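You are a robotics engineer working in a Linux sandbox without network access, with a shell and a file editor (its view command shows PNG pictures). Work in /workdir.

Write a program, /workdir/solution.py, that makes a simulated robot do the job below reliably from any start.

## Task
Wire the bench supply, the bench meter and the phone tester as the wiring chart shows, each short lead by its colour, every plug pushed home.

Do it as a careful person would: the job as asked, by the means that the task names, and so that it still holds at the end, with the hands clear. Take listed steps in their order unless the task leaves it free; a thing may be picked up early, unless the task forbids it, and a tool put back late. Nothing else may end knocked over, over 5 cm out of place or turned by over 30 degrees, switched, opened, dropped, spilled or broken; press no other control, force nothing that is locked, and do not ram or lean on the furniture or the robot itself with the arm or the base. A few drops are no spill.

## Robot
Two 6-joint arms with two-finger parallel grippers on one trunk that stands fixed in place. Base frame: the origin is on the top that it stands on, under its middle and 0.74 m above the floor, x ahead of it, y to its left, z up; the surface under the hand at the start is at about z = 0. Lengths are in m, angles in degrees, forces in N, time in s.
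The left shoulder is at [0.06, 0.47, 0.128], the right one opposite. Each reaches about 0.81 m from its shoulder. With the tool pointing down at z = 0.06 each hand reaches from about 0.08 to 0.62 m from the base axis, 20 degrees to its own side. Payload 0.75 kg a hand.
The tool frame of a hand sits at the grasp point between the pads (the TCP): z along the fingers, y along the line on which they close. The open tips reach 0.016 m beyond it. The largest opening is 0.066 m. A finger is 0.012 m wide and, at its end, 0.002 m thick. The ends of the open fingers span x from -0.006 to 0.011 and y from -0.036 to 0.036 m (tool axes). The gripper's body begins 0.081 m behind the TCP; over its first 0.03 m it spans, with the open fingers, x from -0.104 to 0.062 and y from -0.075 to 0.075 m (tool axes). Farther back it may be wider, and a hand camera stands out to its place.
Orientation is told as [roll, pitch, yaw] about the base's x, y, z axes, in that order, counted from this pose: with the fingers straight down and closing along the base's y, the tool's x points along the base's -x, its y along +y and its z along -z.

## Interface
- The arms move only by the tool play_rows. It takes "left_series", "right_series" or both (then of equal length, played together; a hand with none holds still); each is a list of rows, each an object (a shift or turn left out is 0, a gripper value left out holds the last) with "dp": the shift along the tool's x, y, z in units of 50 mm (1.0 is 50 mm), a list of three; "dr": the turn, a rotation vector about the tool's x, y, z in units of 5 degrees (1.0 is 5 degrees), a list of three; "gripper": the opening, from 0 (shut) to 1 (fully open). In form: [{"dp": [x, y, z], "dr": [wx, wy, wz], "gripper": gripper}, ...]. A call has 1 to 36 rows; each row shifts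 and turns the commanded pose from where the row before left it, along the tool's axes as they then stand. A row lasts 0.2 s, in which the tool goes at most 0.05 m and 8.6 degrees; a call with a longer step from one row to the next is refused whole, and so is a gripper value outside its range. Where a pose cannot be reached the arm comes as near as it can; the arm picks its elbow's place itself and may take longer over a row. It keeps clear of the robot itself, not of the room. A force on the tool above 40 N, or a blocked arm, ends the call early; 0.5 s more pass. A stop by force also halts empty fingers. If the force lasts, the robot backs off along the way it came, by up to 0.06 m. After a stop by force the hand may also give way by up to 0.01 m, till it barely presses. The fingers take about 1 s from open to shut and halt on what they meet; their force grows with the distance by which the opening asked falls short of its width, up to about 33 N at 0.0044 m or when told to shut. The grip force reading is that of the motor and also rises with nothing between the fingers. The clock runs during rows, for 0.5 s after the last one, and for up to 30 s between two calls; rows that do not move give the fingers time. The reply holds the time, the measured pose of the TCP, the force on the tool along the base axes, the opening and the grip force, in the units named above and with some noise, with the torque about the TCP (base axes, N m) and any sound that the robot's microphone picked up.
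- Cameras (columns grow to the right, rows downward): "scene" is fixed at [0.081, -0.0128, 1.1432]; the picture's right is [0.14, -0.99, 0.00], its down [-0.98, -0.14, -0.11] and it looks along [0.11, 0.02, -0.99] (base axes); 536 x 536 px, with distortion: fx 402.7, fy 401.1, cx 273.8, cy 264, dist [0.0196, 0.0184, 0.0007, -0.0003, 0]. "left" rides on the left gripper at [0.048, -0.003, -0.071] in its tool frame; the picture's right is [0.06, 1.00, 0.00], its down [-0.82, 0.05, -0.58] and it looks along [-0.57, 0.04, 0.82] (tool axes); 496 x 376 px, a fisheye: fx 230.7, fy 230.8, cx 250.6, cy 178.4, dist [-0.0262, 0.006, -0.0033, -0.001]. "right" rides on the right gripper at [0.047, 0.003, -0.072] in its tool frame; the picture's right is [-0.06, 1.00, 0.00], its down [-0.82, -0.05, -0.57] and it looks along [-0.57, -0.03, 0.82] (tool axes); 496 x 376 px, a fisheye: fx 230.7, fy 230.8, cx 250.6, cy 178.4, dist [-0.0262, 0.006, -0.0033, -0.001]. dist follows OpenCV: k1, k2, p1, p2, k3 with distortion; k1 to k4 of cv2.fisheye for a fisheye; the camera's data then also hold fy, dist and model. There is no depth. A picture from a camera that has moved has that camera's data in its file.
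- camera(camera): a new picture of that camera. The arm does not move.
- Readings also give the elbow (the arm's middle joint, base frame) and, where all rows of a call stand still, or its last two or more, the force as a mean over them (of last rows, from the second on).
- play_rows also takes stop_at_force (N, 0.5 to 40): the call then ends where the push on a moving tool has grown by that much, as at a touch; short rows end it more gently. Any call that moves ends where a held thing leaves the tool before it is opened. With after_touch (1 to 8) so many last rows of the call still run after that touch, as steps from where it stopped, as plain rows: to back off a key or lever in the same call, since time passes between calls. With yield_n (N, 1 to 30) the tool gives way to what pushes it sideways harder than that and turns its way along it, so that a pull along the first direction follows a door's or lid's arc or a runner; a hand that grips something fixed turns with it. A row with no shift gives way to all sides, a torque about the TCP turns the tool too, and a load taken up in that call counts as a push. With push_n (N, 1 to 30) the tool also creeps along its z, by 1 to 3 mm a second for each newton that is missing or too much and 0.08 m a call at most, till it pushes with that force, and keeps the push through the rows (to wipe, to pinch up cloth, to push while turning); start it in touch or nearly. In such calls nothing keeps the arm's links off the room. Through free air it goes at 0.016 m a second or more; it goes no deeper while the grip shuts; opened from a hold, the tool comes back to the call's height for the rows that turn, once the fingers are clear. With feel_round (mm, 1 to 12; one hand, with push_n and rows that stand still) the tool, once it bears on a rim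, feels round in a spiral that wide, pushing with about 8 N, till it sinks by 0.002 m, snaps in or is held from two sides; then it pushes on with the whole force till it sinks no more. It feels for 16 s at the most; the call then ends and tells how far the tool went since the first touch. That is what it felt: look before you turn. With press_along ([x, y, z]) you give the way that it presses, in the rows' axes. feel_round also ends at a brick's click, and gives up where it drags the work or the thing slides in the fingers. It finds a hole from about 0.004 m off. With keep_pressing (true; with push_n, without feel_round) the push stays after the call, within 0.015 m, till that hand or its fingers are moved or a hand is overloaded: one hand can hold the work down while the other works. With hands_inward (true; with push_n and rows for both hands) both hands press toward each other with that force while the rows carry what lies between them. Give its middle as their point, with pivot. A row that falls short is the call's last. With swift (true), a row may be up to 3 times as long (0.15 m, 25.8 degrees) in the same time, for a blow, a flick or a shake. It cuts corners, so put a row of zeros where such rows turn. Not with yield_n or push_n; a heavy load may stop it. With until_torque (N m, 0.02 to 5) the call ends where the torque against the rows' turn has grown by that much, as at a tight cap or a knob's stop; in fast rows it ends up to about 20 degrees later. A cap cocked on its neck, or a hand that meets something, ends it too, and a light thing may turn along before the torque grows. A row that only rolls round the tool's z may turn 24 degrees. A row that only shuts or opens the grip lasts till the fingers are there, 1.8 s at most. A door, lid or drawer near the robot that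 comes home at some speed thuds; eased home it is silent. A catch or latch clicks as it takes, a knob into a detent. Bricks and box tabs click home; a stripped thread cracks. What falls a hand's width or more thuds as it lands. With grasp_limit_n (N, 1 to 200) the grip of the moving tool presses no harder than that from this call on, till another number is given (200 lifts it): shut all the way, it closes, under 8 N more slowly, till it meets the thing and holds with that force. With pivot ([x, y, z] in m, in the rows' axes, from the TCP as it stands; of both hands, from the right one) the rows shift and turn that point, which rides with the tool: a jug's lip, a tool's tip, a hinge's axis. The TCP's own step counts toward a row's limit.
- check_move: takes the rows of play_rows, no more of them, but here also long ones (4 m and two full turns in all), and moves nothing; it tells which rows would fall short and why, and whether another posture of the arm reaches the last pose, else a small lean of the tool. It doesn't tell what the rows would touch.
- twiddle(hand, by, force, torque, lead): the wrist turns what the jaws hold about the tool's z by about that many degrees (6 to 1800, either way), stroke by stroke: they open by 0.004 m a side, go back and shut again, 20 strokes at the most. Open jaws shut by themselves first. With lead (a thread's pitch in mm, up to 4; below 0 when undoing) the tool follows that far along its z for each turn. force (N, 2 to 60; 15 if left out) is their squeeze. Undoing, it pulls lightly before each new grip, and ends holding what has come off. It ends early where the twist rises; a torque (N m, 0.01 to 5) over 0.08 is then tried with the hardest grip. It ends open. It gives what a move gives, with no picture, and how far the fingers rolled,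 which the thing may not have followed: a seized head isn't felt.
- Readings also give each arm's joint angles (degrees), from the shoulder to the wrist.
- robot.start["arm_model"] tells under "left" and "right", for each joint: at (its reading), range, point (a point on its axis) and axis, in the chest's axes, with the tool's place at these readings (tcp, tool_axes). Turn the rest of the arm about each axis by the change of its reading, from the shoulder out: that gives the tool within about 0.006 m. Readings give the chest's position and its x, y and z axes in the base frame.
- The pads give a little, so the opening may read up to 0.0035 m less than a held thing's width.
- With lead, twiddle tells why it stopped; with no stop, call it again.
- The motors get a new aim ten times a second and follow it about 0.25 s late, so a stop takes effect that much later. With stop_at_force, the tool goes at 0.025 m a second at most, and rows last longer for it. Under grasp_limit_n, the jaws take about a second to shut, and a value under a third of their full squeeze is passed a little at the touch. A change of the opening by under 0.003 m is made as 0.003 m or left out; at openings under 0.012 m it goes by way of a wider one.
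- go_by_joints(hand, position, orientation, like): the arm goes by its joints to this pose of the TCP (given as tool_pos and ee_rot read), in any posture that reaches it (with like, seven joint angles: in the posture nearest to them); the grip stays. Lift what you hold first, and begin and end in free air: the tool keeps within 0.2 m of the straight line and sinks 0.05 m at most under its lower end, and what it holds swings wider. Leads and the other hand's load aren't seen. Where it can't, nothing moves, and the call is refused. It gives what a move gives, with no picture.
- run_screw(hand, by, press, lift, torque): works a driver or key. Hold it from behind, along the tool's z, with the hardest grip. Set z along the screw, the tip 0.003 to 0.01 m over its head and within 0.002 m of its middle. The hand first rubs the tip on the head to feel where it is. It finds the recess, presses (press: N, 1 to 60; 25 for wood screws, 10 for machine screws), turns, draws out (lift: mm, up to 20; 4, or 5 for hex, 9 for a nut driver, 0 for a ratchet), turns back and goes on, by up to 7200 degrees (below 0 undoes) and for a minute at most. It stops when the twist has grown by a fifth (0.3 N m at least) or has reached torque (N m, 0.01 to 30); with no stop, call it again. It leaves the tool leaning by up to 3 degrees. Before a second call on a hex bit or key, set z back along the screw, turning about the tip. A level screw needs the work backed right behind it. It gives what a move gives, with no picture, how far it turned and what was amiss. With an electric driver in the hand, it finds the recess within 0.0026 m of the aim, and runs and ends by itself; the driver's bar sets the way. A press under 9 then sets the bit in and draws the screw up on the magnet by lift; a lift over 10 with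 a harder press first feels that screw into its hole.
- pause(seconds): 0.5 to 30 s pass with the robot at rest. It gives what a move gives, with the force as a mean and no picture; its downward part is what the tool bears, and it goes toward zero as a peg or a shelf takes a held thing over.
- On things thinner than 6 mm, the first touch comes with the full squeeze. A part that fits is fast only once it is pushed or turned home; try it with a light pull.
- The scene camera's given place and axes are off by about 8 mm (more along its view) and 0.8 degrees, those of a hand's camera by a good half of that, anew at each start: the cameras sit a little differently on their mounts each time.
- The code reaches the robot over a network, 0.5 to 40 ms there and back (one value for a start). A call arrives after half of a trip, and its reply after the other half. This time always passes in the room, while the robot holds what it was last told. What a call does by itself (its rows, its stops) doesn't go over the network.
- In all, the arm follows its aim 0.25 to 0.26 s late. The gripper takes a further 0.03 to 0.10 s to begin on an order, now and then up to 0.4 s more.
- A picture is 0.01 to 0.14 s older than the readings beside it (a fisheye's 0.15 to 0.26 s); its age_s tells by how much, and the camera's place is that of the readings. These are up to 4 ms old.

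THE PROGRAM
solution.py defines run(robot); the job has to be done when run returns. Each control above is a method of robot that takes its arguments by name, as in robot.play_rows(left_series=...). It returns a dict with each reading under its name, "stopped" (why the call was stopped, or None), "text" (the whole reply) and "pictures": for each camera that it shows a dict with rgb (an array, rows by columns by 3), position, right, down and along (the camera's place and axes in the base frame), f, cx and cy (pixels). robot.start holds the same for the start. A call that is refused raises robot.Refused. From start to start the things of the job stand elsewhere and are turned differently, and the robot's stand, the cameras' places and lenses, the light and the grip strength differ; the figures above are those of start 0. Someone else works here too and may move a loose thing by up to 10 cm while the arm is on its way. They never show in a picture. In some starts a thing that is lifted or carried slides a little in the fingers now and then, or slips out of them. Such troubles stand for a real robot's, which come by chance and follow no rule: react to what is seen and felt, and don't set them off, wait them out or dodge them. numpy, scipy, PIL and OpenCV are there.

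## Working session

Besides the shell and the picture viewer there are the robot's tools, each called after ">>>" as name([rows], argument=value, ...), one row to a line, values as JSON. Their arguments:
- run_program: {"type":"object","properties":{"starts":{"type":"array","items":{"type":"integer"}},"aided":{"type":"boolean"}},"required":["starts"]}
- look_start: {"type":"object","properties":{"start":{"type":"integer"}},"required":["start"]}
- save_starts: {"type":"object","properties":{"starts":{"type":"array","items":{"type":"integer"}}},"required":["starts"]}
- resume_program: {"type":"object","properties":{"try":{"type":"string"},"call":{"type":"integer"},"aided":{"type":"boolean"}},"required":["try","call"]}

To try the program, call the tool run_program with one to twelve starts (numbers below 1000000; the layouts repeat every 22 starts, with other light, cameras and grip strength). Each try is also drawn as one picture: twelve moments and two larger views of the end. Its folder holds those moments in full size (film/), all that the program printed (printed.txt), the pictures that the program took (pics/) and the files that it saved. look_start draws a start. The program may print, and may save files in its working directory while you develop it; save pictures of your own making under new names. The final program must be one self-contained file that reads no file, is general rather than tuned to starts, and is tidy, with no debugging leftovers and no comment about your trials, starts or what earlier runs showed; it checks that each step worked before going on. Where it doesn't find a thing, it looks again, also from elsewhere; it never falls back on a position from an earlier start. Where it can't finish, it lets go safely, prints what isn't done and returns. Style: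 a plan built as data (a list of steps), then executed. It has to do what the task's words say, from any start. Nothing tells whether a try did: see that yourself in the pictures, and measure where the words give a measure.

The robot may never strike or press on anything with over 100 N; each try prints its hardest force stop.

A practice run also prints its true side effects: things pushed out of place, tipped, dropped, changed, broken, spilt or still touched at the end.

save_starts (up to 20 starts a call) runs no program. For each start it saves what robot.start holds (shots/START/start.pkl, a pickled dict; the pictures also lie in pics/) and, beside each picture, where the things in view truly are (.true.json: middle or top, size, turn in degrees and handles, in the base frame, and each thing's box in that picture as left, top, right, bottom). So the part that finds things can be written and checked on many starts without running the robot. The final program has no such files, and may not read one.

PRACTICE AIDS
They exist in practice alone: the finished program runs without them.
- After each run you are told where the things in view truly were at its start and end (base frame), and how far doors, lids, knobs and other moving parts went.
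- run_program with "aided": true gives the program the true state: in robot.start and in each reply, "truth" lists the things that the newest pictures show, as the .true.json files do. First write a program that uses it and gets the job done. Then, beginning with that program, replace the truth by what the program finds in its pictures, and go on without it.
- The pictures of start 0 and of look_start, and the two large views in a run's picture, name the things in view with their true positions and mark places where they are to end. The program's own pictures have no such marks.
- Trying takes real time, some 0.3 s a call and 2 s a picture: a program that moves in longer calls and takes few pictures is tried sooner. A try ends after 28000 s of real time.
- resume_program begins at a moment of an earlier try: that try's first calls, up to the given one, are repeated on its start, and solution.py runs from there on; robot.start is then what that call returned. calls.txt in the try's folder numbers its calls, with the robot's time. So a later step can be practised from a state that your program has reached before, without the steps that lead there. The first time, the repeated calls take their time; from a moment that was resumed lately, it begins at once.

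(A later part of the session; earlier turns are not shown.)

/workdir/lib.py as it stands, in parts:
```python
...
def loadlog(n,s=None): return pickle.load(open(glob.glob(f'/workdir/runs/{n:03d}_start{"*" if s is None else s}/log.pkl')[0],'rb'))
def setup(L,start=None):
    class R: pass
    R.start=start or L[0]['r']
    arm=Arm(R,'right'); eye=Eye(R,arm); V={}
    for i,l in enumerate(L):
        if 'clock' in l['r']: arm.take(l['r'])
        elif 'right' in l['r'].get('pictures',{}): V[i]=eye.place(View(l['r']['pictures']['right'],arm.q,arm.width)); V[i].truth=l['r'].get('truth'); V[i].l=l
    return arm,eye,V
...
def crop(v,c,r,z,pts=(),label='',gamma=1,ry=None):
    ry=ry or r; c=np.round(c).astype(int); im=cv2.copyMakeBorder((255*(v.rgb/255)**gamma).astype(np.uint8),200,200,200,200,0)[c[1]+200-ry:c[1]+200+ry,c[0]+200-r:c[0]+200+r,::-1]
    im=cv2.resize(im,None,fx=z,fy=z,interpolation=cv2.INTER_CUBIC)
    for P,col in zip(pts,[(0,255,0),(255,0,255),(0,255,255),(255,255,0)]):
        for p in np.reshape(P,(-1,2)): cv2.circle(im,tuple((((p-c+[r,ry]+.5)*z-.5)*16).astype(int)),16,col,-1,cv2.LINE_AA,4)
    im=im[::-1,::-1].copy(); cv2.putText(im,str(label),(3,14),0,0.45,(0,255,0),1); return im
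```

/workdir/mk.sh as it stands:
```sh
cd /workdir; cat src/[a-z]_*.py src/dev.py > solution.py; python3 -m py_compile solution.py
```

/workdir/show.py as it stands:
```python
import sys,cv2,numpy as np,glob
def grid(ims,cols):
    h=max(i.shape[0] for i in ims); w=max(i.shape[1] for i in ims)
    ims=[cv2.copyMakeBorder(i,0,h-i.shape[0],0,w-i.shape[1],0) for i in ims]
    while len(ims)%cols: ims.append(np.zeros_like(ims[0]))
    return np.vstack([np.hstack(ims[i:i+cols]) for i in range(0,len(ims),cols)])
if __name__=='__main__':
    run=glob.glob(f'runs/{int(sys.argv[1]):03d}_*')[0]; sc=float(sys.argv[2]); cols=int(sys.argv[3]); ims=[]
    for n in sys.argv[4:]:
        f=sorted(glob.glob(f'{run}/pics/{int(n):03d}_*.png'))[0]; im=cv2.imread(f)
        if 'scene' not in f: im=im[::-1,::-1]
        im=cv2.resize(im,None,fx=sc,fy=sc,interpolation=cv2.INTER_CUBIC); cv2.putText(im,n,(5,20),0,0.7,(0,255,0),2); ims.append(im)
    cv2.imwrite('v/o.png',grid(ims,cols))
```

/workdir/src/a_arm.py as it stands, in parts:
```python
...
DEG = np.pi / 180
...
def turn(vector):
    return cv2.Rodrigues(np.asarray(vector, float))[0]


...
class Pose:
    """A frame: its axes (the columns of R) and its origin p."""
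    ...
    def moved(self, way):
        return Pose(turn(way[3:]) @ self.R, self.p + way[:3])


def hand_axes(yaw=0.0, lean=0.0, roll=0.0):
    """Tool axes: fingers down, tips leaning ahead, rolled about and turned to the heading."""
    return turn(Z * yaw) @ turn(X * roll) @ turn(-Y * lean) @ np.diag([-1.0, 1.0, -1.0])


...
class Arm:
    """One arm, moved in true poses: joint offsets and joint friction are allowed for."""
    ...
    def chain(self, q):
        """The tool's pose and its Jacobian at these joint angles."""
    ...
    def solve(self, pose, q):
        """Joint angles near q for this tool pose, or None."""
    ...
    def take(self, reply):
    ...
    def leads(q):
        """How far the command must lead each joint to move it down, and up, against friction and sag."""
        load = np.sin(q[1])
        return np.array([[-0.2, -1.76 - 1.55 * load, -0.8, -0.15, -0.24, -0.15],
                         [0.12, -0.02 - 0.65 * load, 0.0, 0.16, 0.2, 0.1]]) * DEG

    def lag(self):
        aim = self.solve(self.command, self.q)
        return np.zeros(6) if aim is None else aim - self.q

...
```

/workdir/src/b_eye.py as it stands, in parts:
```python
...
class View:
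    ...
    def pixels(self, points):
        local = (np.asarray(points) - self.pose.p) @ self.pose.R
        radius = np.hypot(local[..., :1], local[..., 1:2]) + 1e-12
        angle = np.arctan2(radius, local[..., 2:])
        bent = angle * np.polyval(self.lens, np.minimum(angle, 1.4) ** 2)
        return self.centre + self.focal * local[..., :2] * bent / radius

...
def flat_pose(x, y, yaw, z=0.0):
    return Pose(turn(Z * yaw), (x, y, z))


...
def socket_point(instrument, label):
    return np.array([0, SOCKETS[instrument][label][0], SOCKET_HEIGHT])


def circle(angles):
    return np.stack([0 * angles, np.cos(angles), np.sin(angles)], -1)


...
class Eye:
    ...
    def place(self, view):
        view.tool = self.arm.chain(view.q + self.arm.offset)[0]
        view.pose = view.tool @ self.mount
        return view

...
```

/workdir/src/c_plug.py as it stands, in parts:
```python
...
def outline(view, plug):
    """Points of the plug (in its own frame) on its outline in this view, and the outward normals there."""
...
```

>>> run_program(starts=[0,2], aided=true)

```text
start 0: the program ran to its end; ended at 934 s after 641 calls; force stops 0; side effects: none; picture: runs/011_start0/film.png
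truly, at the start (base frame, m): short yellow lead middle [0.249, -0.005, 0.003]; yellow test plug middle [0.36, 0.031, 0.006], turned -99.0 degrees; yellow test plug middle [0.348, -0.08, 0.006], turned -101.0 degrees; short blue lead middle [0.225, -0.106, 0.003]; blue test plug middle [0.322, -0.034, 0.006], turned -80.0 degrees; blue test plug middle [0.339, -0.145, 0.006], turned -81.0 degrees; short red lead middle [0.189, -0.166, 0.004]; red test plug middle [0.297, -0.112, 0.006], turned -91.0 degrees; red test plug middle [0.295, -0.224, 0.006], turned -91.0 degrees; short black lead middle [0.229, -0.289, 0.003]; black test plug middle [0.349, -0.289, 0.006], turned -118.0 degrees; black test plug middle [0.297, -0.389, 0.006], turned -118.0 degrees; teal sleeve middle [0.326, 0.485, 0.027], turned -78.0 degrees; black cell shell middle [0.221, 0.48, 0.018], turned -82.0 degrees; steel cradle middle [0.326, 0.37, 0.012], turned -90.0 degrees; orange button middle [0.211, 0.37, 0.006], turned -90.0 degrees
truly, at the end (base frame, m): short yellow lead middle [0.313, -0.148, 0.019]; yellow test plug middle [0.395, -0.055, 0.032], turned -89.0 degrees; yellow test plug middle [0.395, -0.276, 0.032], turned -91.0 degrees; short blue lead middle [0.292, -0.275, 0.016]; blue test plug middle [0.395, -0.205, 0.032], turned -90.0 degrees; blue test plug middle [0.395, -0.346, 0.032], turned -90.0 degrees; short red lead middle [0.328, -0.124, 0.03]; red test plug middle [0.395, -0.135, 0.032], turned -90.0 degrees; red test plug middle [0.395, -0.015, 0.032], turned -89.0 degrees; short black lead middle [0.293, -0.242, 0.013]; black test plug middle [0.395, -0.17, 0.032], turned -90.0 degrees; black test plug middle [0.395, -0.311, 0.032], turned -90.0 degrees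; teal sleeve middle [0.326, 0.485, 0.027], turned -78.0 degrees; black cell shell middle [0.221, 0.48, 0.018], turned -82.0 degrees; steel cradle middle [0.326, 0.37, 0.012], turned -90.0 degrees; orange button middle [0.211, 0.37, 0.006], turned -90.0 degrees
All four leads are wired as the chart shows, with every plug home.

start 2: the program ran to its end; ended at 795 s after 538 calls; force stops 1, the hardest at 40 N; side effects: none; picture: runs/011_start2/film.png
truly, at the start (base frame, m): short yellow lead middle [0.221, 0.036, 0.003]; yellow test plug middle [0.309, 0.117, 0.006], turned -75.0 degrees; yellow test plug middle [0.338, 0.009, 0.006], turned -75.0 degrees; short blue lead middle [0.214, -0.1, 0.003]; blue test plug middle [0.32, -0.042, 0.006], turned -89.0 degrees; blue test plug middle [0.322, -0.154, 0.006], turned -89.0 degrees; short red lead middle [0.196, -0.246, 0.003]; red test plug middle [0.307, -0.197, 0.006], turned -94.0 degrees; red test plug middle [0.299, -0.309, 0.006], turned -94.0 degrees; short black lead middle [0.226, -0.33, 0.003]; black test plug middle [0.334, -0.276, 0.006], turned -91.0 degrees; black test plug middle [0.332, -0.388, 0.006], turned -91.0 degrees; teal sleeve middle [0.326, 0.485, 0.027], turned -78.0 degrees; power bank leaflet middle [0.575, 0.37, 0.133], turned -90.0 degrees; phone tester middle [0.44, -0.307, 0.047], turned -92.0 degrees; steel cradle middle [0.326, 0.37, 0.012], turned -90.0 degrees
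truly, at the end (base frame, m): short yellow lead middle [0.3, -0.164, 0.018]; yellow test plug middle [0.395, -0.057, 0.032], turned -90.0 degrees; yellow test plug middle [0.395, -0.274, 0.032], turned -91.0 degrees; short blue lead middle [0.292, -0.27, 0.017]; blue test plug middle [0.395, -0.204, 0.032], turned -91.0 degrees; blue test plug middle [0.395, -0.344, 0.032], turned -90.0 degrees; short red lead middle [0.319, -0.123, 0.023]; red test plug middle [0.395, -0.018, 0.032], turned -90.0 degrees; red test plug middle [0.395, -0.134, 0.032], turned -90.0 degrees; short black lead middle [0.292, -0.237, 0.014]; black test plug middle [0.395, -0.169, 0.032], turned -91.0 degrees; black test plug middle [0.395, -0.309, 0.032], turned -90.0 degrees; teal sleeve middle [0.326, 0.485, 0.027], turned -78.0 degrees; power bank leaflet middle [0.575, 0.37, 0.133], turned -90.0 degrees; steel cradle middle [0.326, 0.37, 0.012], turned -90.0 degrees; phone tester middle [0.462, -0.309, 0.047], turned -90.0 degrees
All four leads are wired as the chart shows, with every plug home.
```

```bash
cd /workdir
cat runs/011_start2/out.txt | head -150
```

```text
0 == finding the instruments, and so all wiring
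37 survey 12 42 0.17 [0. 0.01 0.11 0.89 0.47 -5.06] {'tester': (([0.3819, -0.3034, 0.]), (-1.7)), 'supply': (([0.4021, -0.1681, 0.]), (0.2)), 'meter': (([0.3961, -0.033 , 0.]), (-1.6))}
37 == finding the leads
46 leads {'red': [[0.314, -0.196], [0.307, -0.308]], 'black': [[0.341, -0.275], [0.34, -0.387]], 'blue': [[0.327, -0.04], [0.329, -0.152]], 'yellow': [[0.344, 0.014], [0.315, 0.123]]}
46 == red plug home in meter A
49 front meter [451.1 -34.5] -1.4 ('true', [0.455, -0.036], -2.0)
49 in socket ('meter', 'A') 0.16 [2.2 0.1 0. -4.6 -0.1 -0.3]
52 search red [([0.314, -0.197], -4), ([0.307, -0.309], -4), ([0.277, -0.195], 179), ([0.27, -0.306], 173), ([0.32, -0.197], -4)]
58 examine red 2 1.0 [313.7 -196.2 5.9 2.9 -0.2 -3.6] ('err', ([-3.8, 1.4, -0.1]), 0, 0)
58 grips [0. 1. 1. 1. 1. 1. 1. 2. 1. 2. 2. 2. 2. 2. 2. 3.]
63 grasp [-0.5 1. -0.4 0.2 -0.2 0.]
66 held 0.93 False [-0.2 0.2 0.3 3. 0.4 0.1] ('err', ([-3.6, 1.8, 0.1]), 0, 0)
69 held 0.93 False [-0.1 -0. 0.1 0.9 0.2 -0.1] ('err', ([-4.7, 2.1, 0.4]), 0, -1)
69 ring [1. 0.1 0.]
78 settled [-1.8 1.3 1.5]
81 touch [1.7 0.3 0.5]
82 try 3 [3.2 0.2 0.6]
83 push 5.0 0.0 [-8.4 0.5 0.7 0.1 0.2 -0.7] [-10. -13. -1.]
84 push 4.0 0.0 [-7.7 0.5 0.8 -0. 0.2 -0.8] [-11. -14. -2.]
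85 push 5.3 0.0 [-7.2 0.5 0.7 -0.1 0.2 -0.8] [-11. -12. -0.]
86 push 6.8 0.0 [-6.7 0.5 0.6 -0.1 0.2 -1.] [-15. -16. -0.]
87 push 8.3 0.0 [-6.4 0.7 0.5 -0.1 0.2 -1.] [-15. -14. -1.]
88 push 10.0 0.0 [-5.3 1.5 0.7 -0. 0.1 -0.8] [-15. -12. -2.]
89 push 10.9 0.0 [-3. 1.8 0.5 -0.1 0.1 -0.7] [-15. -12. -3.]
90 push 10.6 0.0 [-2. 2.3 0.7 -0. 0.2 -0.7] [-16. -10. -2.]
91 push 11.7 0.0 [-1.8 2.3 0.7 -0.1 0.2 -0.8] [-19. -15. -1.]
92 push 13.5 2.0 [2.8 2. 0.6 0.1 -0. -0.9] [-15. -5. -0.] snap
99 front meter [454.7 -34.1] -3.1 ('true', [0.459, -0.036], -3.0)
99 in socket ('meter', 'A') 0.95 [-0.6 -0.1 0. -10.9 0.2 0.3]
99 == red plug home in supply +
102 front supply [457.4 -167.9] 0.2 ('true', [0.461, -0.17], 0.0)
102 in socket ('supply', '+') 0.19 [2.5 -0. 0. -3.7 -0.1 -0.1]
105 search red [([0.29, -0.308], -66), ([0.288, -0.304], -66)]
111 examine red 2 0.97 [289.6 -307.7 6.5 5.7 -2.9 -66.5] ('err', ([-2.6, 1. , 0.7]), 1, 0)
111 grips [0. 1. 1. 1. 1. 1. 1. 2. 1. 2. 2. 2. 2. 3. 3. 3.]
118 grasp [1. 0.3 0.1 0.7 0.5 -0.2]
121 held 0.88 False [-0.7 0.2 0. 2.5 1.4 -0.2] ('err', ([-3.7, 2.6, 0.6]), 0, -1)
124 held 0.92 False [-0.2 -0. 0.1 1.3 0.4 -0.3] ('err', ([-4.6, 2.3, 0.7]), 0, -1)
124 ring [0.4 0.2 0.]
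128 settled [-2.3 0.3 -0.2]
131 touch [2. -0.1 0.4]
132 try 3 [3.5 0.1 0.4]
133 push 5.0 0.0 [-9. 0. 0.4 0.2 0. 0.8] [-7. -5. 2.]
134 push 4.0 0.0 [-8.5 0.1 0.3 0.1 0. 0.9] [-12. -10. 2.]
135 push 5.5 0.0 [-7.7 0.1 0.5 0.1 0.1 0.9] [-15. -10. 1.]
136 push 6.7 0.0 [-7.3 0.1 0.5 0.2 0.2 0.7] [-15. -8. 1.]
137 push 8.3 0.0 [-7.1 -0. 0.7 0.3 0.2 0.4] [-15. -8. 0.]
138 push 10.1 0.0 [-6.7 0. 0.7 0.3 0.2 0.4] [-18. -11. -0.]
139 push 11.7 0.0 [-6. 0. 0.5 0.2 0.2 0.1] [-19. -10. -0.]
140 push 12.9 0.0 [-5.2 0.9 0.6 0.1 0.1 0.1] [-20. -9. -1.]
141 push 14.2 0.0 [-5. 0.9 0.6 0.1 0.2 0.1] [-22. -8. -0.]
142 push 16.0 2.0 [-0.9 1. 0.6 -0. 0.1 -0.] [-22. -8. -1.] snap
151 front supply [457.7 -167.7] -0.3 ('true', [0.461, -0.17], -1.0)
151 in socket ('supply', '+') 0.84 [-0.5 0.2 0. -2.2 -0.2 0.4]
151 == black plug home in supply -
154 front supply [457.7 -167.7] -0.3 ('true', [0.461, -0.17], -1.0)
154 in socket ('supply', '-') 0.19 [2.7 -0.2 0. -10.8 -0.1 0.4]
157 search black [([0.342, -0.275], -3), ([0.34, -0.387], -1), ([0.341, -0.387], -1), ([0.305, -0.274], 178)]
163 examine black 2 0.95 [341.2 -275.5 6. -1.4 0. -3.2] ('err', ([-3.2, 2.1, -0.]), 0, 0)
163 grips [0. 1. 1. 1. 1. 1. 1. 2. 1. 2. 2. 2. 2. 2. 2. 3.]
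171 grasp [0.4 -0.6 -0.1 -0.5 0.6 -0.2]
174 held 0.67 False [0.1 -0. 0.1 0.6 0.6 -0.5] ('err', ([-3.6, 1.8, 0.1]), -1, -1)
177 held 0.65 False [-0.1 0.1 0.1 0.9 0.2 0.2] ('err', ([-4.4, 1.8, -0.]), 0, -1)
177 ring [0.3 0.2 0.]
186 settled [-0.6 -0.5 -0.3]
187 touch [1.2 0.2 -0.]
188 try 3 [4.1 0.1 0.7]
189 push 5.0 0.0 [-8.7 0.4 0.6 0.3 -0.1 -0.8] [-9. -8. 0.]
190 push 4.1 0.0 [-7.4 0.6 0.3 0.2 -0. -1.] [-12. -9. 1.]
191 push 4.7 0.0 [-6.9 0.6 0.6 0.1 0.1 -1.3] [-16. -11. 3.]
192 push 6.2 0.0 [-6.5 0.7 0.6 -0. 0.3 -1.3] [-16. -10. 2.]
193 push 7.9 0.0 [-6.4 0.7 0.6 0.1 0.2 -1.6] [-16. -8. 2.]
194 push 9.8 0.0 [-5.8 0.4 0.8 0. 0.2 -1.7] [-19. -11. 2.]
195 push 11.2 0.0 [-5.6 0.5 0.7 -0. 0.3 -1.8] [-20. -10. 0.]
196 push 12.9 0.0 [-5.3 0.4 0.7 0. 0.3 -1.9] [-19. -7. 2.]
197 push 14.7 2.5 [-1.2 0.3 0.5 -0.2 0. -1.6] [-18. -4. 2.] snap
204 front supply [457.8 -167.5] -0.1 ('true', [0.461, -0.17], -1.0)
204 in socket ('supply', '-') 0.66 [-0.4 0.1 0. 4.2 -0.2 -0.7]
204 == black plug home in tester -
207 front tester [437.2 -305.] -1.8 ('true', [0.44, -0.307], -2.0)
207 in socket ('tester', '-') 0.19 [2.3 -0.1 0. 5.3 -0.1 0.4]
210 search black [([0.339, -0.392], -35), ([0.335, -0.389], -35)]
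216 examine black 2 0.88 [338.8 -391.9 5.6 0.6 -0.2 -35.] ('err', ([-2.8, 1.1, -0.4]), 0, 0)
216 grips [0. 1. 1. 1. 1. 1. 1. 2. 1. 2. 2. 2. 2. 2. 2. 3.]
222 grasp [0.7 0.4 -0.1 -0.8 0.1 -0.1]
225 held 0.66 False [-0.1 0.1 0.2 2.1 -0. -0.2] ('err', ([-2.6, 1.8, 0.3]), 0, 0)
228 held 0.67 False [-0.2 -0.1 0.2 1.2 0. -0.2] ('err', ([-3.1, 1.4, -0.4]), 0, 0)
228 ring [0.1 0.1 0.]
234 settled [-1.8 0.2 0.]
236 touch [1.7 -0.2 0.1]
237 try 3 [4.1 -0.1 0.4]
238 push 5.0 0.0 [-9.3 -0.2 0.5 0.1 0. 0.3] [-9. -4. 0.]
239 push 4.5 0.0 [-7.4 -0.1 0.4 0.1 -0. 0.1] [-10. -5. 0.]
240 push 4.6 0.0 [-6.6 -0.3 0.2 0.1 -0. -0.1] [-13. -6. 2.]
241 push 5.8 0.0 [-6.1 -0.3 0.3 0.1 0. -0.2] [-16. -6. 1.]
242 push 7.3 0.0 [-6. -0.2 0.4 0. 0.3 -0.2] [-17. -6. -0.]
243 push 9.2 0.0 [-5.7 -0.2 0.4 0.1 0.2 -0.5] [-17. -6. 3.]
244 push 10.9 0.0 [-3.7 -0.8 0.4 -0. -0.2 -0.8] [-15. -5. 0.]
245 push 10.8 0.0 [-2. -0.1 0.2 -0. -0.3 -0.8] [-17. -5. 0.]
246 push 11.2 0.0 [2.1 -1. 0.9 -0.1 -0.4 -0.7] [-13. -5. -2.]
247 push 9.7 0.0 [6. -1.4 0.5 0. -0.2 -0.7] [-13. -4. -2.]
248 push 8.2 0.0 [9.1 -0.9 0.5 0. 0. -0.8] [-15. -6. -1.]
249 push 7.1 0.0 [11. -0.7 0.5 0. 0.1 -0.9] [-14. -5. -1.]
250 push 7.2 0.0 [13. -0.5 0.4 0. 0. -0.9] [-15. -5. 2.]
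251 push 7.2 0.0 [14.6 -0.4 0.4 0. 0. -1.] [-17. -6. 2.]
252 push 7.6 0.0 [14.7 -0.4 0.4 0. 0.2 -1.] [-20. -7. 2.]
253 push 9.5 0.0 [14.9 -0.3 0.5 0.1 0.2 -1.3] [-21. -8. 4.]
254 push 11.3 0.0 [17.3 -0.4 0.3 -0.1 -0.2 -1.4] [-15. -5. 0.]
255 push 10.9 0.0 [19.1 -0.6 0.4 -0. -0.2 -1.4] [-18. -6. -2.] snap
262 front tester [457.4 -306.1] -1.7 ('true', [0.46, -0.308], -2.0)
262 in socket ('tester', '-') 0.59 [1.9 0.2 0. 5.5 -0.7 -0.7]
262 == blue plug home in tester ID
265 front tester [457.3 -306.2] -1.7 ('true', [0.46, -0.308], -2.0)
265 in socket ('tester', 'ID') 0.22 [2.8 0.5 -0. 0.3 -0.1 0.]
268 search blue [([0.327, -0.039], 2), ([0.33, -0.152], 1), ([0.293, -0.153], -179), ([0.29, -0.04], 180)]
274 examine blue 2 0.97 [329.2 -151.6 5.8 3.9 -1.2 1.4] ('err', ([-3.3, 2.1, -0.4]), 0, 1)
274 grips [0. 1. 1. 1. 1. 1. 1. 2. 1. 2. 2. 2. 2. 2. 3. 3.]
284 grasp [0.4 -0.3 -0.5 -0.4 -0.2 -0.]
287 held 0.94 False [-0.7 0.2 0.1 2.1 1.6 -0.] ('err', ([-4.5, 1.2, 0.8]), 0, 0)
290 held 0.93 False [-0.1 -0. 0.2 1.6 0.3 -0.1] ('err', ([-3.8, 2.1, 0.9]), 0, 0)
290 ring [0.1 -0.2 0.]
291 settled [-1.7 -0.3 0.1]
294 touch [2.2 0.5 0.6]
295 try 3 [3.4 0.3 0.7]
296 push 5.0 0.0 [-9.4 0.3 0.8 0.4 -0.1 0.2] [-9. -5. -1.]
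297 push 4.0 0.0 [-7.7 0.3 0.7 0.2 0. -0.2] [-12. -6. 2.]
298 push 4.4 0.0 [-6.8 0.4 0.9 -0. 0.2 -0.3] [-16. -7. 2.]
299 push 5.5 0.0 [-6. -0.2 1. 0. 0.3 -0.3] [-15. -3. 3.]
300 push 6.6 0.0 [-5.4 -0.9 0.8 0. 0.3 -0.5] [-14. -5. -1.]
301 push 8.0 0.0 [-4.3 -1.3 0.8 0. 0.2 -0.8] [-15. -5. 2.]
302 push 9.0 0.0 [-3.4 -1.7 0.8 -0. 0.2 -0.9] [-23. -9. 4.]
303 push 10.0 0.0 [-3.3 -1.7 0.8 -0.2 0.1 -1.3] [-25. -9. 6.]
304 push 11.9 0.0 [-3.4 -1.7 0.7 -0.2 0.2 -1.4] [-26. -7. 3.]
305 push 13.9 2.0 [-2.3 -2. 0.9 -0.4 0.2 -1.3] [-25. -6. 1.]
306 push 14.8 0.0 [-2.2 -1.9 0.8 -0.4 0.2 -1.3] [-26. -6. 2.]
307 push 16.8 2.0 [1.5 -1.8 0.8 -0.1 -0.2 -0.8] [-18. -5. -4.] snap
314 front tester [459.1 -306.3] 0.2 ('true', [0.462, -0.309], 0.0)
314 in socket ('tester', 'ID') 0.94 [-0.6 -0.3 0. -0.1 -0.5 -1.8]
314 == blue plug home in supply ID
317 front supply [457.7 -167.3] -0.2 ('true', [0.461, -0.17], -1.0)
317 in socket ('supply', 'ID') 0.16 [2.5 0.2 0. 0.8 -0.1 0.]
320 search blue [([0.315, -0.048], 66), ([0.313, -0.054], 66)]
326 examine blue 2 1.0 [314.8 -48.5 5.9 5.9 2.8 66.5] ('err', ([-4.3, 1.8, -0.3]), 1, 1)
326 grips [0. 1. 1. 1. 1. 2. 2. 2. 1. 2. 2. 2. 2. 3. 3. 4.]
332 grasp [-0.1 -0.1 -0.5 -0.4 0.2 -0.1]
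335 held 0.92 False [-0.5 0.2 0.2 3.2 1.1 -0.] ('err', ([-4.6, 1. , -0.2]), 1, -1)
338 held 0.93 False [-0.3 0. 0.2 0.7 0.3 0.1] ('err', ([-3.8, 2.5, 0.4]), 0, 0)
338 ring [0.2 0.1 0.]
343 settled [-1.9 0.3 -0.]
346 touch [0.9 0.5 0.2]
```

```bash
cd /workdir && grep -h -v ' push \| settled \| touch \| try \| front \| ring \| grasp ' runs/011_start0/out.txt | cut -c1-170; tail -1 runs/011_start2/out.txt; grep TROUBLE runs/011_start2/out.txt
```

```text
0 == finding the instruments, and so all wiring
37 survey 12 41 0.25 [0. 0.33 -0.09 0.62 -0.58 -0.9] {'tester': (([0.4013, -0.3099, 0.]), (1.9)), 'supply': (([0.4065, -0.1663, 0.]), (0.2)), 'meter': (([0.4061, -0.0315,
37 == finding the leads
43 leads {'red': [[0.308, -0.11], [0.306, -0.222]], 'black': [[0.359, -0.291], [0.41, -0.103]], 'blue': [[0.332, -0.03], [0.35, -0.14]], 'yellow': [[0.369, 0.032], [0.358
43 == red plug home in meter A
46 in socket ('meter', 'A') 0.2 [2.2 -0. 0. -6. -0.1 -0.1]
49 search red [([0.307, -0.222], 0), ([0.308, -0.109], -1), ([0.271, -0.109], -179), ([0.314, -0.109], -1)]
55 examine red 2 1.0 [308. -108.3 6. -3.4 -1. -1.1] ('err', ([0.5, 3.9, -0.2]), 0, 1)
55 grips [0. 1. 1. 1. 1. 1. 1. 2. 1. 2. 2. 2. 2. 2. 2. 3.]
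63 held 0.88 False [-0.4 0.2 0.3 -0.8 1.2 0.1] ('err', ([0.4, 3.3, 0.7]), 0, 0)
66 held 0.86 False [-0.1 -0. 0.3 0.2 -0.1 -0.2] ('err', ([-0.6, 3.4, 1.]), 0, 0)
66 TROUBLE the plug lies badly in the fingers
70 == red plug home in meter A
73 in socket ('meter', 'A') 0.2 [2.2 -0. 0. -2. -0.1 -0.2]
76 search red [([0.306, -0.228], -35), ([0.276, -0.207], 144)]
82 examine red 2 0.98 [306.3 -227.4 5.5 -1.8 0.6 -34.9] ('err', ([1.6, 3.6, -0.5]), 0, 0)
82 grips [0. 1. 1. 1. 1. 1. 1. 2. 1. 2. 2. 2. 2. 2. 2. 3.]
90 held 0.92 False [-0.5 0.1 0.2 -0.5 0.9 -0.5] ('err', ([1.4, 3.4, 0.4]), 1, -1)
93 held 0.91 False [-0.3 -0. 0.3 0.2 0.3 -0.1] ('err', ([-0.6, 3.4, 0.6]), 0, -2)
121 in socket ('meter', 'A') 0.73 [1.9 0.1 0. -7.7 -0.5 0.5]
121 == red plug home in supply +
124 in socket ('supply', '+') 0.17 [2.4 -0.2 0. -2.9 -0.1 -0.]
127 search red [([0.26, -0.047], 10)]
133 search red []
136 search red [([0.323, -0.009], -27), ([0.297, 0.004], 153)]
142 examine red 2 1.0 [320.9 -8.3 8. 3.9 1.4 -26.3] ('err', ([-1.5, 3.3, 2.4]), 1, -2)
142 grips [0. 1. 1. 1. 1. 1. 2. 2. 1. 2. 2. 2. 2. 2. 2. 3.]
153 held 0.84 False [-0.8 0. -0.1 -1.3 0.3 -0.6] ('err', ([-1.2, 3.7, 3.2]), 0, -3)
156 held 0.88 False [-0.1 0.1 -0. -0.3 0.5 0.2] ('err', ([-1.2, 3.5, 1.3]), 0, -3)
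196 in socket ('supply', '+') 0.86 [-0.2 0.4 0. 3.1 -0.2 0.5]
196 == black plug home in tester -
199 in socket ('tester', '-') 0.2 [2.1 0. 0. -0.8 -0.1 -0.1]
202 search black [([0.36, -0.292], -27), ([0.309, -0.39], -26), ([0.272, -0.366], 139), ([0.326, -0.269], 141)]
208 examine black 2 1.0 [309.3 -391.3 5.2 -3.5 -0.2 -27.6] ('err', ([3. , 2.6, -1.]), 0, 1)
208 grips [0. 1. 1. 1. 1. 1. 1. 2. 1. 2. 2. 2. 2. 2. 2. 3.]
222 held 0.65 False [-0.1 0.1 0.1 -0.2 1.1 -0.1] ('err', ([2.5, 2.2, -0.4]), 1, 0)
225 held 0.57 False [-1.4 0. 1. -0.3 1.9 -0.3] ('err', ([0.9, 3.5, 0.4]), 0, -2)
256 in socket ('tester', '-') 0.63 [1.5 -0.3 0. 1.3 -0.6 0.3]
256 == black plug home in supply -
259 in socket ('supply', '-') 0.2 [2.6 -0. 0. 0.1 -0.1 0.]
262 search black [([0.36, -0.292], -32), ([0.331, -0.27], 140), ([0.531, -0.095], 0)]
270 examine black 2 0.89 [360.2 -291.8 4.9 -4. -0.2 -32.7] ('err', ([2.4, 2.8, -1.3]), 0, 1)
270 grips [0. 1. 1. 1. 1. 1. 1. 2. 1. 2. 2. 2. 2. 2. 2. 3.]
280 held 0.69 False [-0.2 0.1 0. 0.7 1.4 -0.6] ('err', ([1.8, 3.3, -0.3]), 0, 0)
283 held 0.65 False [-0.1 -0.1 0.1 0.3 0.4 -0.3] ('err', ([1.5, 3.6, -0.4]), 1, 0)
311 in socket ('supply', '-') 0.71 [2.5 -0. 0. 7.8 -0.5 1.1]
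311 == blue plug home in tester ID
314 in socket ('tester', 'ID') 0.2 [3.1 0.5 -0. -0.7 -0.1 0.]
317 search blue [([0.351, -0.14], 9), ([0.332, -0.029], 10), ([0.314, -0.143], -179)]
323 examine blue 2 1.0 [350.5 -139.2 5.9 -2.5 -0.7 8.7] ('err', ([1.2, 4.2, -0.2]), 0, 1)
323 grips [0. 1. 1. 1. 1. 1. 1. 2. 1. 2. 2. 2. 2. 2. 2. 3.]
331 held 0.89 False [-0.1 0.1 0.3 0.1 1.3 -0.7] ('err', ([0.8, 3.2, 0.9]), 0, 0)
334 held 0.88 False [-0.2 0.1 0.3 0.4 0.2 0.1] ('err', ([2.2, 2.7, 0.5]), 1, 0)
357 in socket ('tester', 'ID') 0.82 [-0.2 -0.7 0. -1.7 -0.6 -0.7]
357 == blue plug home in supply ID
360 in socket ('supply', 'ID') 0.17 [2.5 -0. 0. 0.3 -0.1 0.2]
363 search blue [([0.307, -0.034], 68), ([0.309, -0.029], 68)]
369 examine blue 2 0.98 [305.9 -34.3 8.3 -8.7 -0.3 68.] ('err', ([-1.1, 3. , 2.1]), 0, -1)
369 grips [0. 1. 1. 1. 1. 1. 1. 2. 1. 2. 2. 2. 4. 5. 5. 5.]
380 held 0.77 False [-0.5 0.2 -0. -1.7 0.7 -0.4] ('err', ([-0.9, 1.9, 2.6]), 1, -2)
383 held 0.95 False [-0.1 0. 0. -0.2 -0. 0.1] ('err', ([-0.1, 4.1, 1.7]), 0, -3)
406 in socket ('supply', 'ID') 0.86 [-0.2 -0.5 0. -6.6 -0.1 -0.2]
406 == yellow plug home in tester +
409 in socket ('tester', '+') 0.0 [0. 0. 0. 0. 0. 0.]
412 search yellow [([0.37, 0.032], -10), ([0.358, -0.081], -10), ([0.362, 0.034], -7)]
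418 examine yellow 2 0.86 [358.3 -78.6 6.2 0.2 1.6 -9.6] ('err', ([-0. , 3.2, 0.5]), 0, -2)
418 grips [0. 1. 1. 1. 1. 1. 1. 2. 1. 2. 2. 2. 2. 2. 2. 3.]
425 held 0.77 False [-1. 0. 0.2 0.3 0.5 -1.] ('err', ([-0.3, 3.2, 1.9]), 0, -2)
428 held 0.94 False [-0. -0. 0.2 -0.3 -0.1 0.1] ('err', ([1.2, 3.7, 0.5]), 0, -1)
458 in socket ('tester', '+') 1.0 [-0.5 0.3 0. -2.8 -0.1 0.4]
458 == yellow plug home in meter COM
461 in socket ('meter', 'COM') 0.0 [0. 0. 0. 0. 0. 0.]
464 search yellow [([0.368, 0.042], 43), ([0.341, 0.017], -137)]
472 examine yellow 2 1.0 [368.1 42.1 6.7 -0.7 0.4 43.5] ('err', ([-0.5, 3.8, 0.8]), 1, -1)
472 grips [0. 1. 1. 1. 1. 1. 1. 2. 1. 2. 2. 2. 2. 2. 2. 3.]
483 held 0.93 False [0.1 0.2 0.1 -0.2 1.1 -0.3] ('err', ([-0.6, 2.7, 1.5]), 0, -1)
486 held 0.95 False [-0.3 0. 0.2 0.2 -1.5 -0.1] ('err', ([-1.2, 4.3, 1.3]), 0, -2)
509 held 0.92 False [0. -0.1 0.1 -0.6 -0.1 -0.2] ('err', ([-0.7, 3.3, 1.9]), 0, -2)
532 held 0.88 False [-0.1 -0. 0.1 -0.7 -0. 0.1] ('err', ([-0.9, 4. , 1.5]), 1, -2)
532 TROUBLE the plug lies badly in the fingers
536 == yellow plug home in meter COM
539 in socket ('meter', 'COM') 0.0 [0. 0. 0. 0. 0. 0.]
542 search yellow [([0.32, -0.056], -2)]
548 search yellow [([0.318, -0.056], -2), ([0.317, -0.056], -2)]
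554 examine yellow 2 0.94 [320.3 -50.2 20. -1.9 -12.1 1.2] ('err', ([0. , 3.6, 0.8]), 0, -2)
554 grips [0. 1. 1. 1. 1. 1. 1. 2. 1. 2. 2. 2. 2. 2. 2. 3.]
563 held 0.81 False [-0.4 0.1 0.4 -0.5 -1. -0.4] ('err', ([0.5, 4.1, 1.2]), 0, 0)
566 held 0.86 False [-0.2 -0. 0.4 0.3 -0.4 -0.1] ('err', ([-0.2, 3.5, 0.6]), 0, -1)
586 held 0.92 False [-0.2 -0. 0.2 -0.7 0.1 0.1] ('err', ([0.2, 4.1, 1.2]), 0, -1)
616 in socket ('meter', 'COM') 1.0 [-0. -0.4 0. 6.9 -0. 1.4]
616 == red plug home in meter A
619 in socket ('meter', 'A') 0.85 [-0.1 0.2 0. -10.4 -0.3 1.]
619 == yellow plug home in meter COM
622 in socket ('meter', 'COM') 1.0 [0. -0.3 0. 4.8 0.2 1.4]
622 == red plug home in supply +
625 in socket ('supply', '+') 0.97 [0.1 0.3 0. -0.6 -0.2 0.4]
625 == black plug home in supply -
628 in socket ('supply', '-') 0.72 [-0. -0.1 0. -8.6 -0.6 0.2]
628 == blue plug home in supply ID
631 in socket ('supply', 'ID') 0.84 [-0.1 -0.5 0. -7.6 0.1 -0.]
631 == yellow plug home in tester +
634 in socket ('tester', '+') 1.0 [-0.5 0.3 0. -3.6 0.1 -0.4]
634 == black plug home in tester -
637 in socket ('tester', '-') 0.64 [1.8 -0.1 0. 0.2 -0.7 -0.4]
637 == blue plug home in tester ID
640 in socket ('tester', 'ID') 0.9 [-0.2 -0.7 0. -2.3 -0.2 -0.8]
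640 == hand clear
641 END real s 935 cpu 46
538 END real s 804 cpu 43
471 TROUBLE the arm was stopped: stopped in row 4 (right hand): the force on the tool passed its limit at 40 N (the readings are from after the stop); the commanded pose is now the measured one
```

```bash
cd /workdir && awk '$1>=440 && $1<=512' runs/011_start2/out.txt | cut -c1-120; echo; awk '$1>=483 && $1<=600' runs/011_start0/out.txt | grep 'settled\|touch\|try\|ring' | tr '\n' ';'; echo; grep -h -B1 'push 5.0 0.0' runs/011_start*/out.txt | grep try | tr '\n' ';'; grep -h ' ring ' runs/011_start*/out.txt | tr '\n' ';'
```

```text
442 held 0.97 False [-0.1 -0. 0.1 0.8 -0. -0.1] ('err', ([-4.8, 2.1, 0.7]), 0, -1)
442 ring [0.1 -0.3 0.]
449 settled [-2. -0.3 0.1]
452 touch [1.7 0.7 0.7]
453 try 3 [3.1 0.7 0.6]
454 push 5.0 0.0 [-7.9 0.9 0.7 -0.3 0.4 -1.1] [-3. 0. 5.]
455 push 4.0 0.0 [-7.9 0.8 0.5 -0.3 0.2 -1.1] [-13. -17. 2.]
456 push 6.0 0.0 [-7.8 1. 0.5 -0.5 0.3 -1.4] [-16. -19. 2.]
457 push 7.9 0.0 [-7.9 0.9 0.6 -0.6 0.3 -1.4] [-17. -17. 3.]
458 push 9.9 0.0 [-7.8 1. 0.6 -0.5 0.4 -1.8] [-20. -20. 3.]
459 push 11.9 0.0 [-7.7 1. 0.6 -0.5 0.4 -2.1] [-21. -17. 4.]
460 push 13.8 2.0 [-7.1 1.1 0.7 -0.8 0.5 -2.2] [-24. -19. 2.]
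461 push 15.2 0.0 [-7. 1.2 0.7 -0.6 0.5 -2.6] [-24. -16. 4.]
462 push 17.1 2.0 [-6.7 1. 0.5 -0.9 0.5 -2.8] [-23. -9. 8.]
463 push 18.7 2.5 [-5.9 0.8 0.5 -0.9 0.5 -3.] [-26. -16. 3.]
464 push 20.0 0.0 [-5.9 0.8 0.6 -0.9 0.5 -3.1] [-29. -17. 6.]
465 push 20.0 2.0 [-5.5 0.7 0.5 -1. 0.6 -3.1] [-26. -10. 6.]
466 push 21.6 2.5 [-4.6 0.2 0.6 -1.1 0.5 -3.1] [-27. -9. 6.]
467 push 22.7 0.0 [-4.5 0.2 0.6 -1.1 0.5 -3.1] [-31. -16. 6.]
468 push 22.7 2.0 [-3.9 0.1 0.5 -1.2 0.5 -3.] [-31. -14. 6.]
469 push 22.7 0.0 [-3.9 0.1 0.5 -1.2 0.5 -3.1] [-31. -16. 6.]
470 push 22.7 2.0 [-3.4 0. 0.5 -1.2 0.5 -2.9] [-28. -12. 5.]
471 TROUBLE the arm was stopped: stopped in row 4 (right hand): the force on the tool passed its limit at 40 N (the read
474 == yellow plug home in meter COM
477 front meter [455.4 -33.8] -2.3 ('true', [0.46, -0.036], -2.0)
477 in socket ('meter', 'COM') 1.0 [-5.8 -0.1 0. 3.4 -0.3 0.1]
490 grasp [0.4 -0.6 0. 2.1 -0.4 0.6]
492 push 5.0 0.0 [-3.3 -2.8 5.2 0.2 0.1 0.2] [-12. -15. -6.]
493 push 4.6 0.0 [-3.4 -2.6 5. 0.1 0.2 0.1] [-16. -18. -4.]
494 push 6.6 0.0 [-2.8 -3.1 5.1 -0. 0.3 -0.1] [-17. -18. -5.]
495 push 8.0 0.0 [-2.7 -3.5 4.9 -0. 0.4 -0.2] [-14. -8. -2.]
496 push 9.9 0.0 [-2.4 -3.7 4.9 0. 0.4 -0.4] [-17. -11. -2.]
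497 push 11.6 0.0 [-2.4 -3.7 4.8 0. 0.4 -0.4] [-19. -10. -3.]
498 push 13.5 2.0 [-1.9 -3.7 4.7 0. 0.4 -0.4] [-19. -8. -3.]
499 push 15.1 2.5 [-1.6 -3.7 4.4 -0.1 0.4 -0.1] [-24. -14. -5.]
500 push 16.8 3.0 [-1.2 -3.5 3.8 -0.1 0.3 0.] [-22. -5. -3.]
501 push 18.4 3.5 [-0.2 -3.9 3.6 -0.1 0.3 0.1] [-24. -8. -4.]
502 push 19.4 0.0 [-0.2 -3.8 3.5 -0.1 0.3 0.1] [-22. -2. -0.]
503 push 21.4 2.0 [0.1 -3.8 3.4 -0. 0.3 0.] [-26. -6. -2.]
504 push 23.1 2.5 [0.8 -3.9 2.9 -0.1 0.2 0.6] [-24. -3. -4.]
505 push 24.4 0.0 [0.8 -3.9 3.1 -0.2 0.2 0.6] [-32. -12. -7.]
506 push 24.4 2.0 [5.3 -3.8 3.7 0.2 -0.2 0.9] [-23. -2. -5.] snap

486 ring [0.7 0.8 0.];491 settled [-1.9 0.3 0.2];494 touch [-1.8 2.4 -1.];495 try 3 [-1.9 2.4 -1.];496 try 6 [-1.8 2.6 -1.3];502 settled [-1. -0.1 -0.3];505 touch [-1.1 0.8 -0.4];506 try 3 [-1. 0.9 -0.5];507 try 6 [-1. 0.8 -0.5];509 ring [-0. -0.4 0.];516 settled [-2.3 0. 0.9];519 touch [-0.5 1.1 0.6];520 try 3 [-0.5 1.1 0.7];521 try 6 [-0.4 1. 0.7];525 settled [-2.4 -0.3 0.7];528 touch [0.4 0.5 1.];529 try 3 [0.8 0.4 1.];530 try 6 [2. 0.2 1.2];532 ring [0.4 0.1 0.];566 ring [0.6 0.5 0.];571 settled [-0.9 -0. -0.];574 touch [0.7 0.6 -0.3];575 try 3 [0.7 0.5 -0.4];576 try 6 [0.9 0.5 -0.4];579 settled [-1.8 -0.3 0.1];582 touch [0.9 0.6 -0.2];583 try 3 [1.1 0.5 -0.2];584 try 6 [1.2 0.4 -0.];586 ring [0.1 0. 0.];595 settled [-1.9 0.2 0.3];597 touch [1.5 0.1 0.5];598 try 3 [2.1 0. 0.7];599 try 6 [3.6 -0.1 1.];
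105 try 6 [3.7 -0. 0.6];174 try 6 [3.1 -0.3 -0.1];234 try 3 [4.2 -0.1 0.2];294 try 3 [3.2 -0.6 -0.2];340 try 3 [2.9 -0.1 0.2];388 try 3 [2.6 0. 0.4];440 try 3 [3.2 -0. 0.3];599 try 6 [3.6 -0.1 1.];82 try 3 [3.2 0.2 0.6];132 try 3 [3.5 0.1 0.4];188 try 3 [4.1 0.1 0.7];237 try 3 [4.1 -0.1 0.4];295 try 3 [3.4 0.3 0.7];348 try 6 [3.1 -0. 0.5];397 try 6 [3.9 0.3 1.1];453 try 3 [3.1 0.7 0.6];66 ring [1. 0.4 0.];93 ring [0.2 0.4 0.];156 ring [0.4 1.1 0.];225 ring [-1.8 0.2 0.];283 ring [0.9 1.1 0.];334 ring [0.2 0.5 0.];383 ring [-0.2 0.5 0.];428 ring [-0.2 0.5 0.];486 ring [0.7 0.8 0.];509 ring [-0. -0.4 0.];532 ring [0.4 0.1 0.];566 ring [0.6 0.5 0.];586 ring [0.1 0. 0.];69 ring [1. 0.1 0.];124 ring [0.4 0.2 0.];177 ring [0.3 0.2 0.];228 ring [0.1 0.1 0.];290 ring [0.1 -0.2 0.];338 ring [0.2 0.1 0.];387 ring [-0.2 -0.2 0.];442 ring [0.1 -0.3 0.];
```

View /workdir/runs/011_start0/film.png

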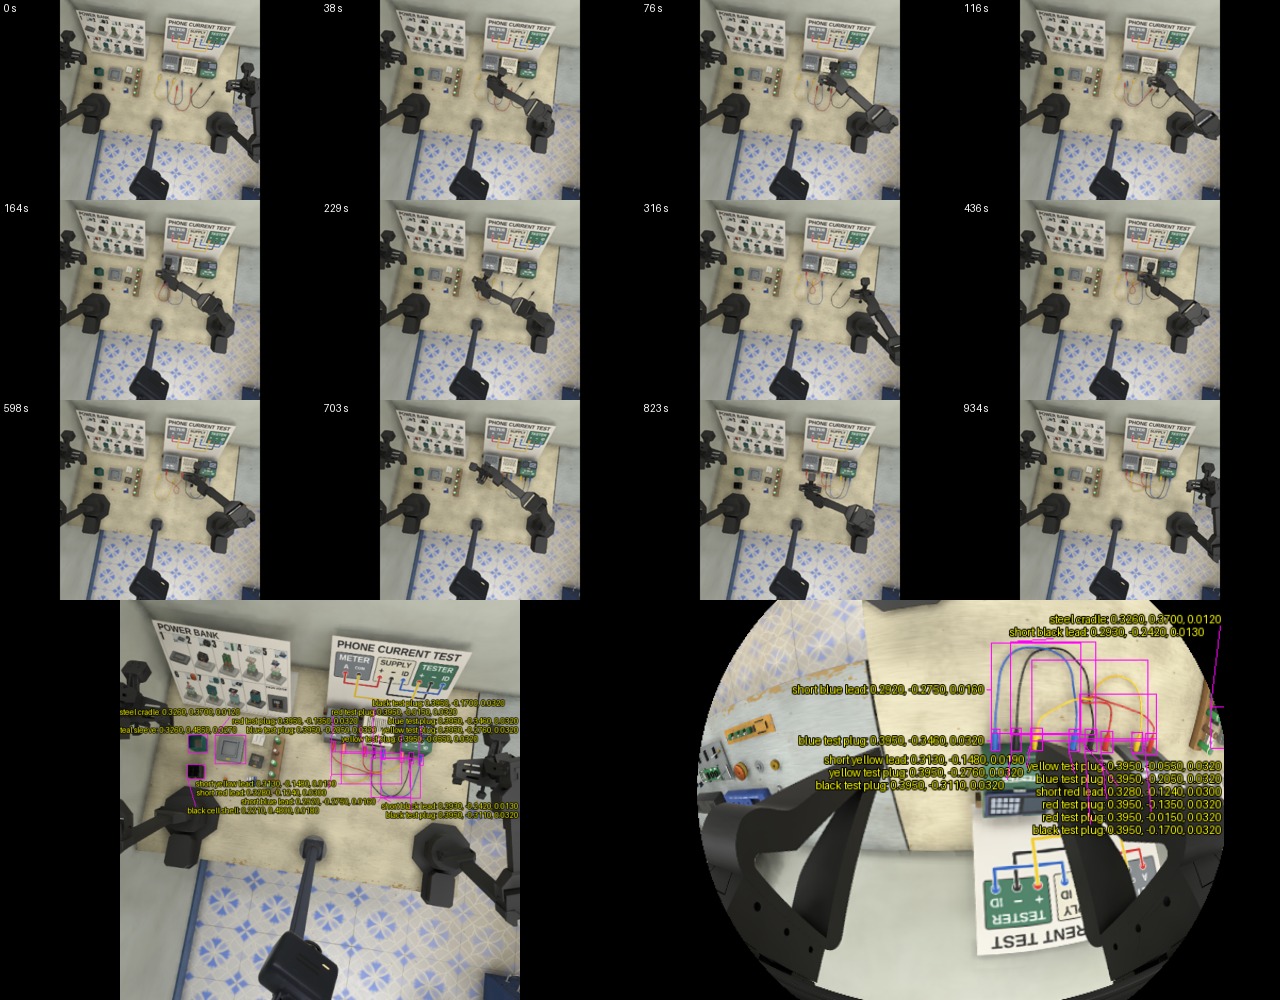

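```bash
cd /workdir && cat > t25.py <<'E'
from lib import *
import re
A=[]
for st in (0,2):
    L=loadlog(11,st); F={int(l.split()[0]):float(l.split()[2]) for l in open(f'runs/011_start{st}/out.txt') if ' push ' in l and l.split()[3]=='0.0'}
    class R: start=L[0]['r']
    a=Arm(R,'right'); cmd=a.command
    for i,l in enumerate(L):
        if l['name']=='go_by_joints': cmd=Pose(hand_axes(),l['k']['position'])
        if l['name']!='play_rows': continue
        for r in l['k']['right_series']: cmd=cmd@Pose(turn(np.array(r['dr'])*5*DEG),np.array(r['dp'])*.05)
        a.take(l['r'])
        if l['r']['stopped']: break
        if i in F:
            t,J=a.chain(a.q); W=X*F[i]; tau=J.T@np.r_[W,np.cross(t.R@[-.017,0,.02],W)]
            A.append((tau,(a.solve(cmd,a.q)-a.q)/DEG,np.linalg.solve(J,np.r_[X,0,0,0]),a.leads(a.q)/DEG,t.p[1]))
for j in range(6):
    tau=np.array([x[0][j] for x in A]); lag=np.array([x[1][j]-(x[3][:,j].mean()+np.clip(x[2][j],-1,1)*np.ptp(x[3][:,j])/2) for x in A])
    c=np.polyfit(tau,lag,1); print(j,'K',round(1/c[0]/DEG),'off',c[1].round(2),'res',(np.polyval(c,tau)-lag).std().round(2),'tau',tau.min().round(2),tau.max().round(2),'going',np.percentile([x[2][j] for x in A],[0,50,100]).round(1),'mean',lag.mean().round(2))
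L=loadlog(11,0); arm,eye,V=setup(L)
o,m,F=L[37]['cal']; arm.offset=o; eye.mount=eye.given_mount.moved(m)
for v in V.values(): eye.place(v)
ims=[]
for i in (222,225,283):
    c,R_,p=L[i]['plug']; P=Pose(R_,p); v=V[i]; ims.append(crop(v,v.pixels(P(-.006*X)),45,4,[v.pixels(P(outline(v,P)[0]))],i,.6,60))
for i,n,l in ((121,'meter','A'),(256,'tester','-'),(311,'supply','-'),(637,'tester','-'),(628,'supply','-')):
    v=V[i]; P=flat_pose(*L[i]['cal'][2][n])@Pose(p=socket_point(n,l)); ims.append(crop(v,v.pixels(P(-.012*X)),45,4,[v.pixels(P(outline(v,P)[0])),v.pixels(P(circle(np.arange(24)*15*DEG)*.0085))],i,.6,60))
cv2.imwrite('v/o.png',grid(ims,4))
E
python3 t25.py
```

```text
0 K 149 off 0.25 res 0.14 tau -9.48 -0.52 going [-2.1 -1.9 -1.5] mean -0.7
1 K 167 off -0.14 res 0.16 tau -1.38 -0.17 going [1.6 1.9 2.6] mean -0.34
2 K 271 off 0.35 res 0.31 tau -5.23 -0.51 going [-3.5 -3.  -2.7] mean -0.12
3 K 74 off -0.41 res 0.31 tau -3.91 -0.33 going [0.3 0.8 1.3] mean -1.26
4 K 92 off 0.03 res 0.33 tau -2.15 -0.29 going [-0.1  0.3  0.9] mean -0.54
5 K 6 off 0.47 res 0.37 tau -0.07 0.01 going [-3.  -2.6 -2.2] mean 0.4
```

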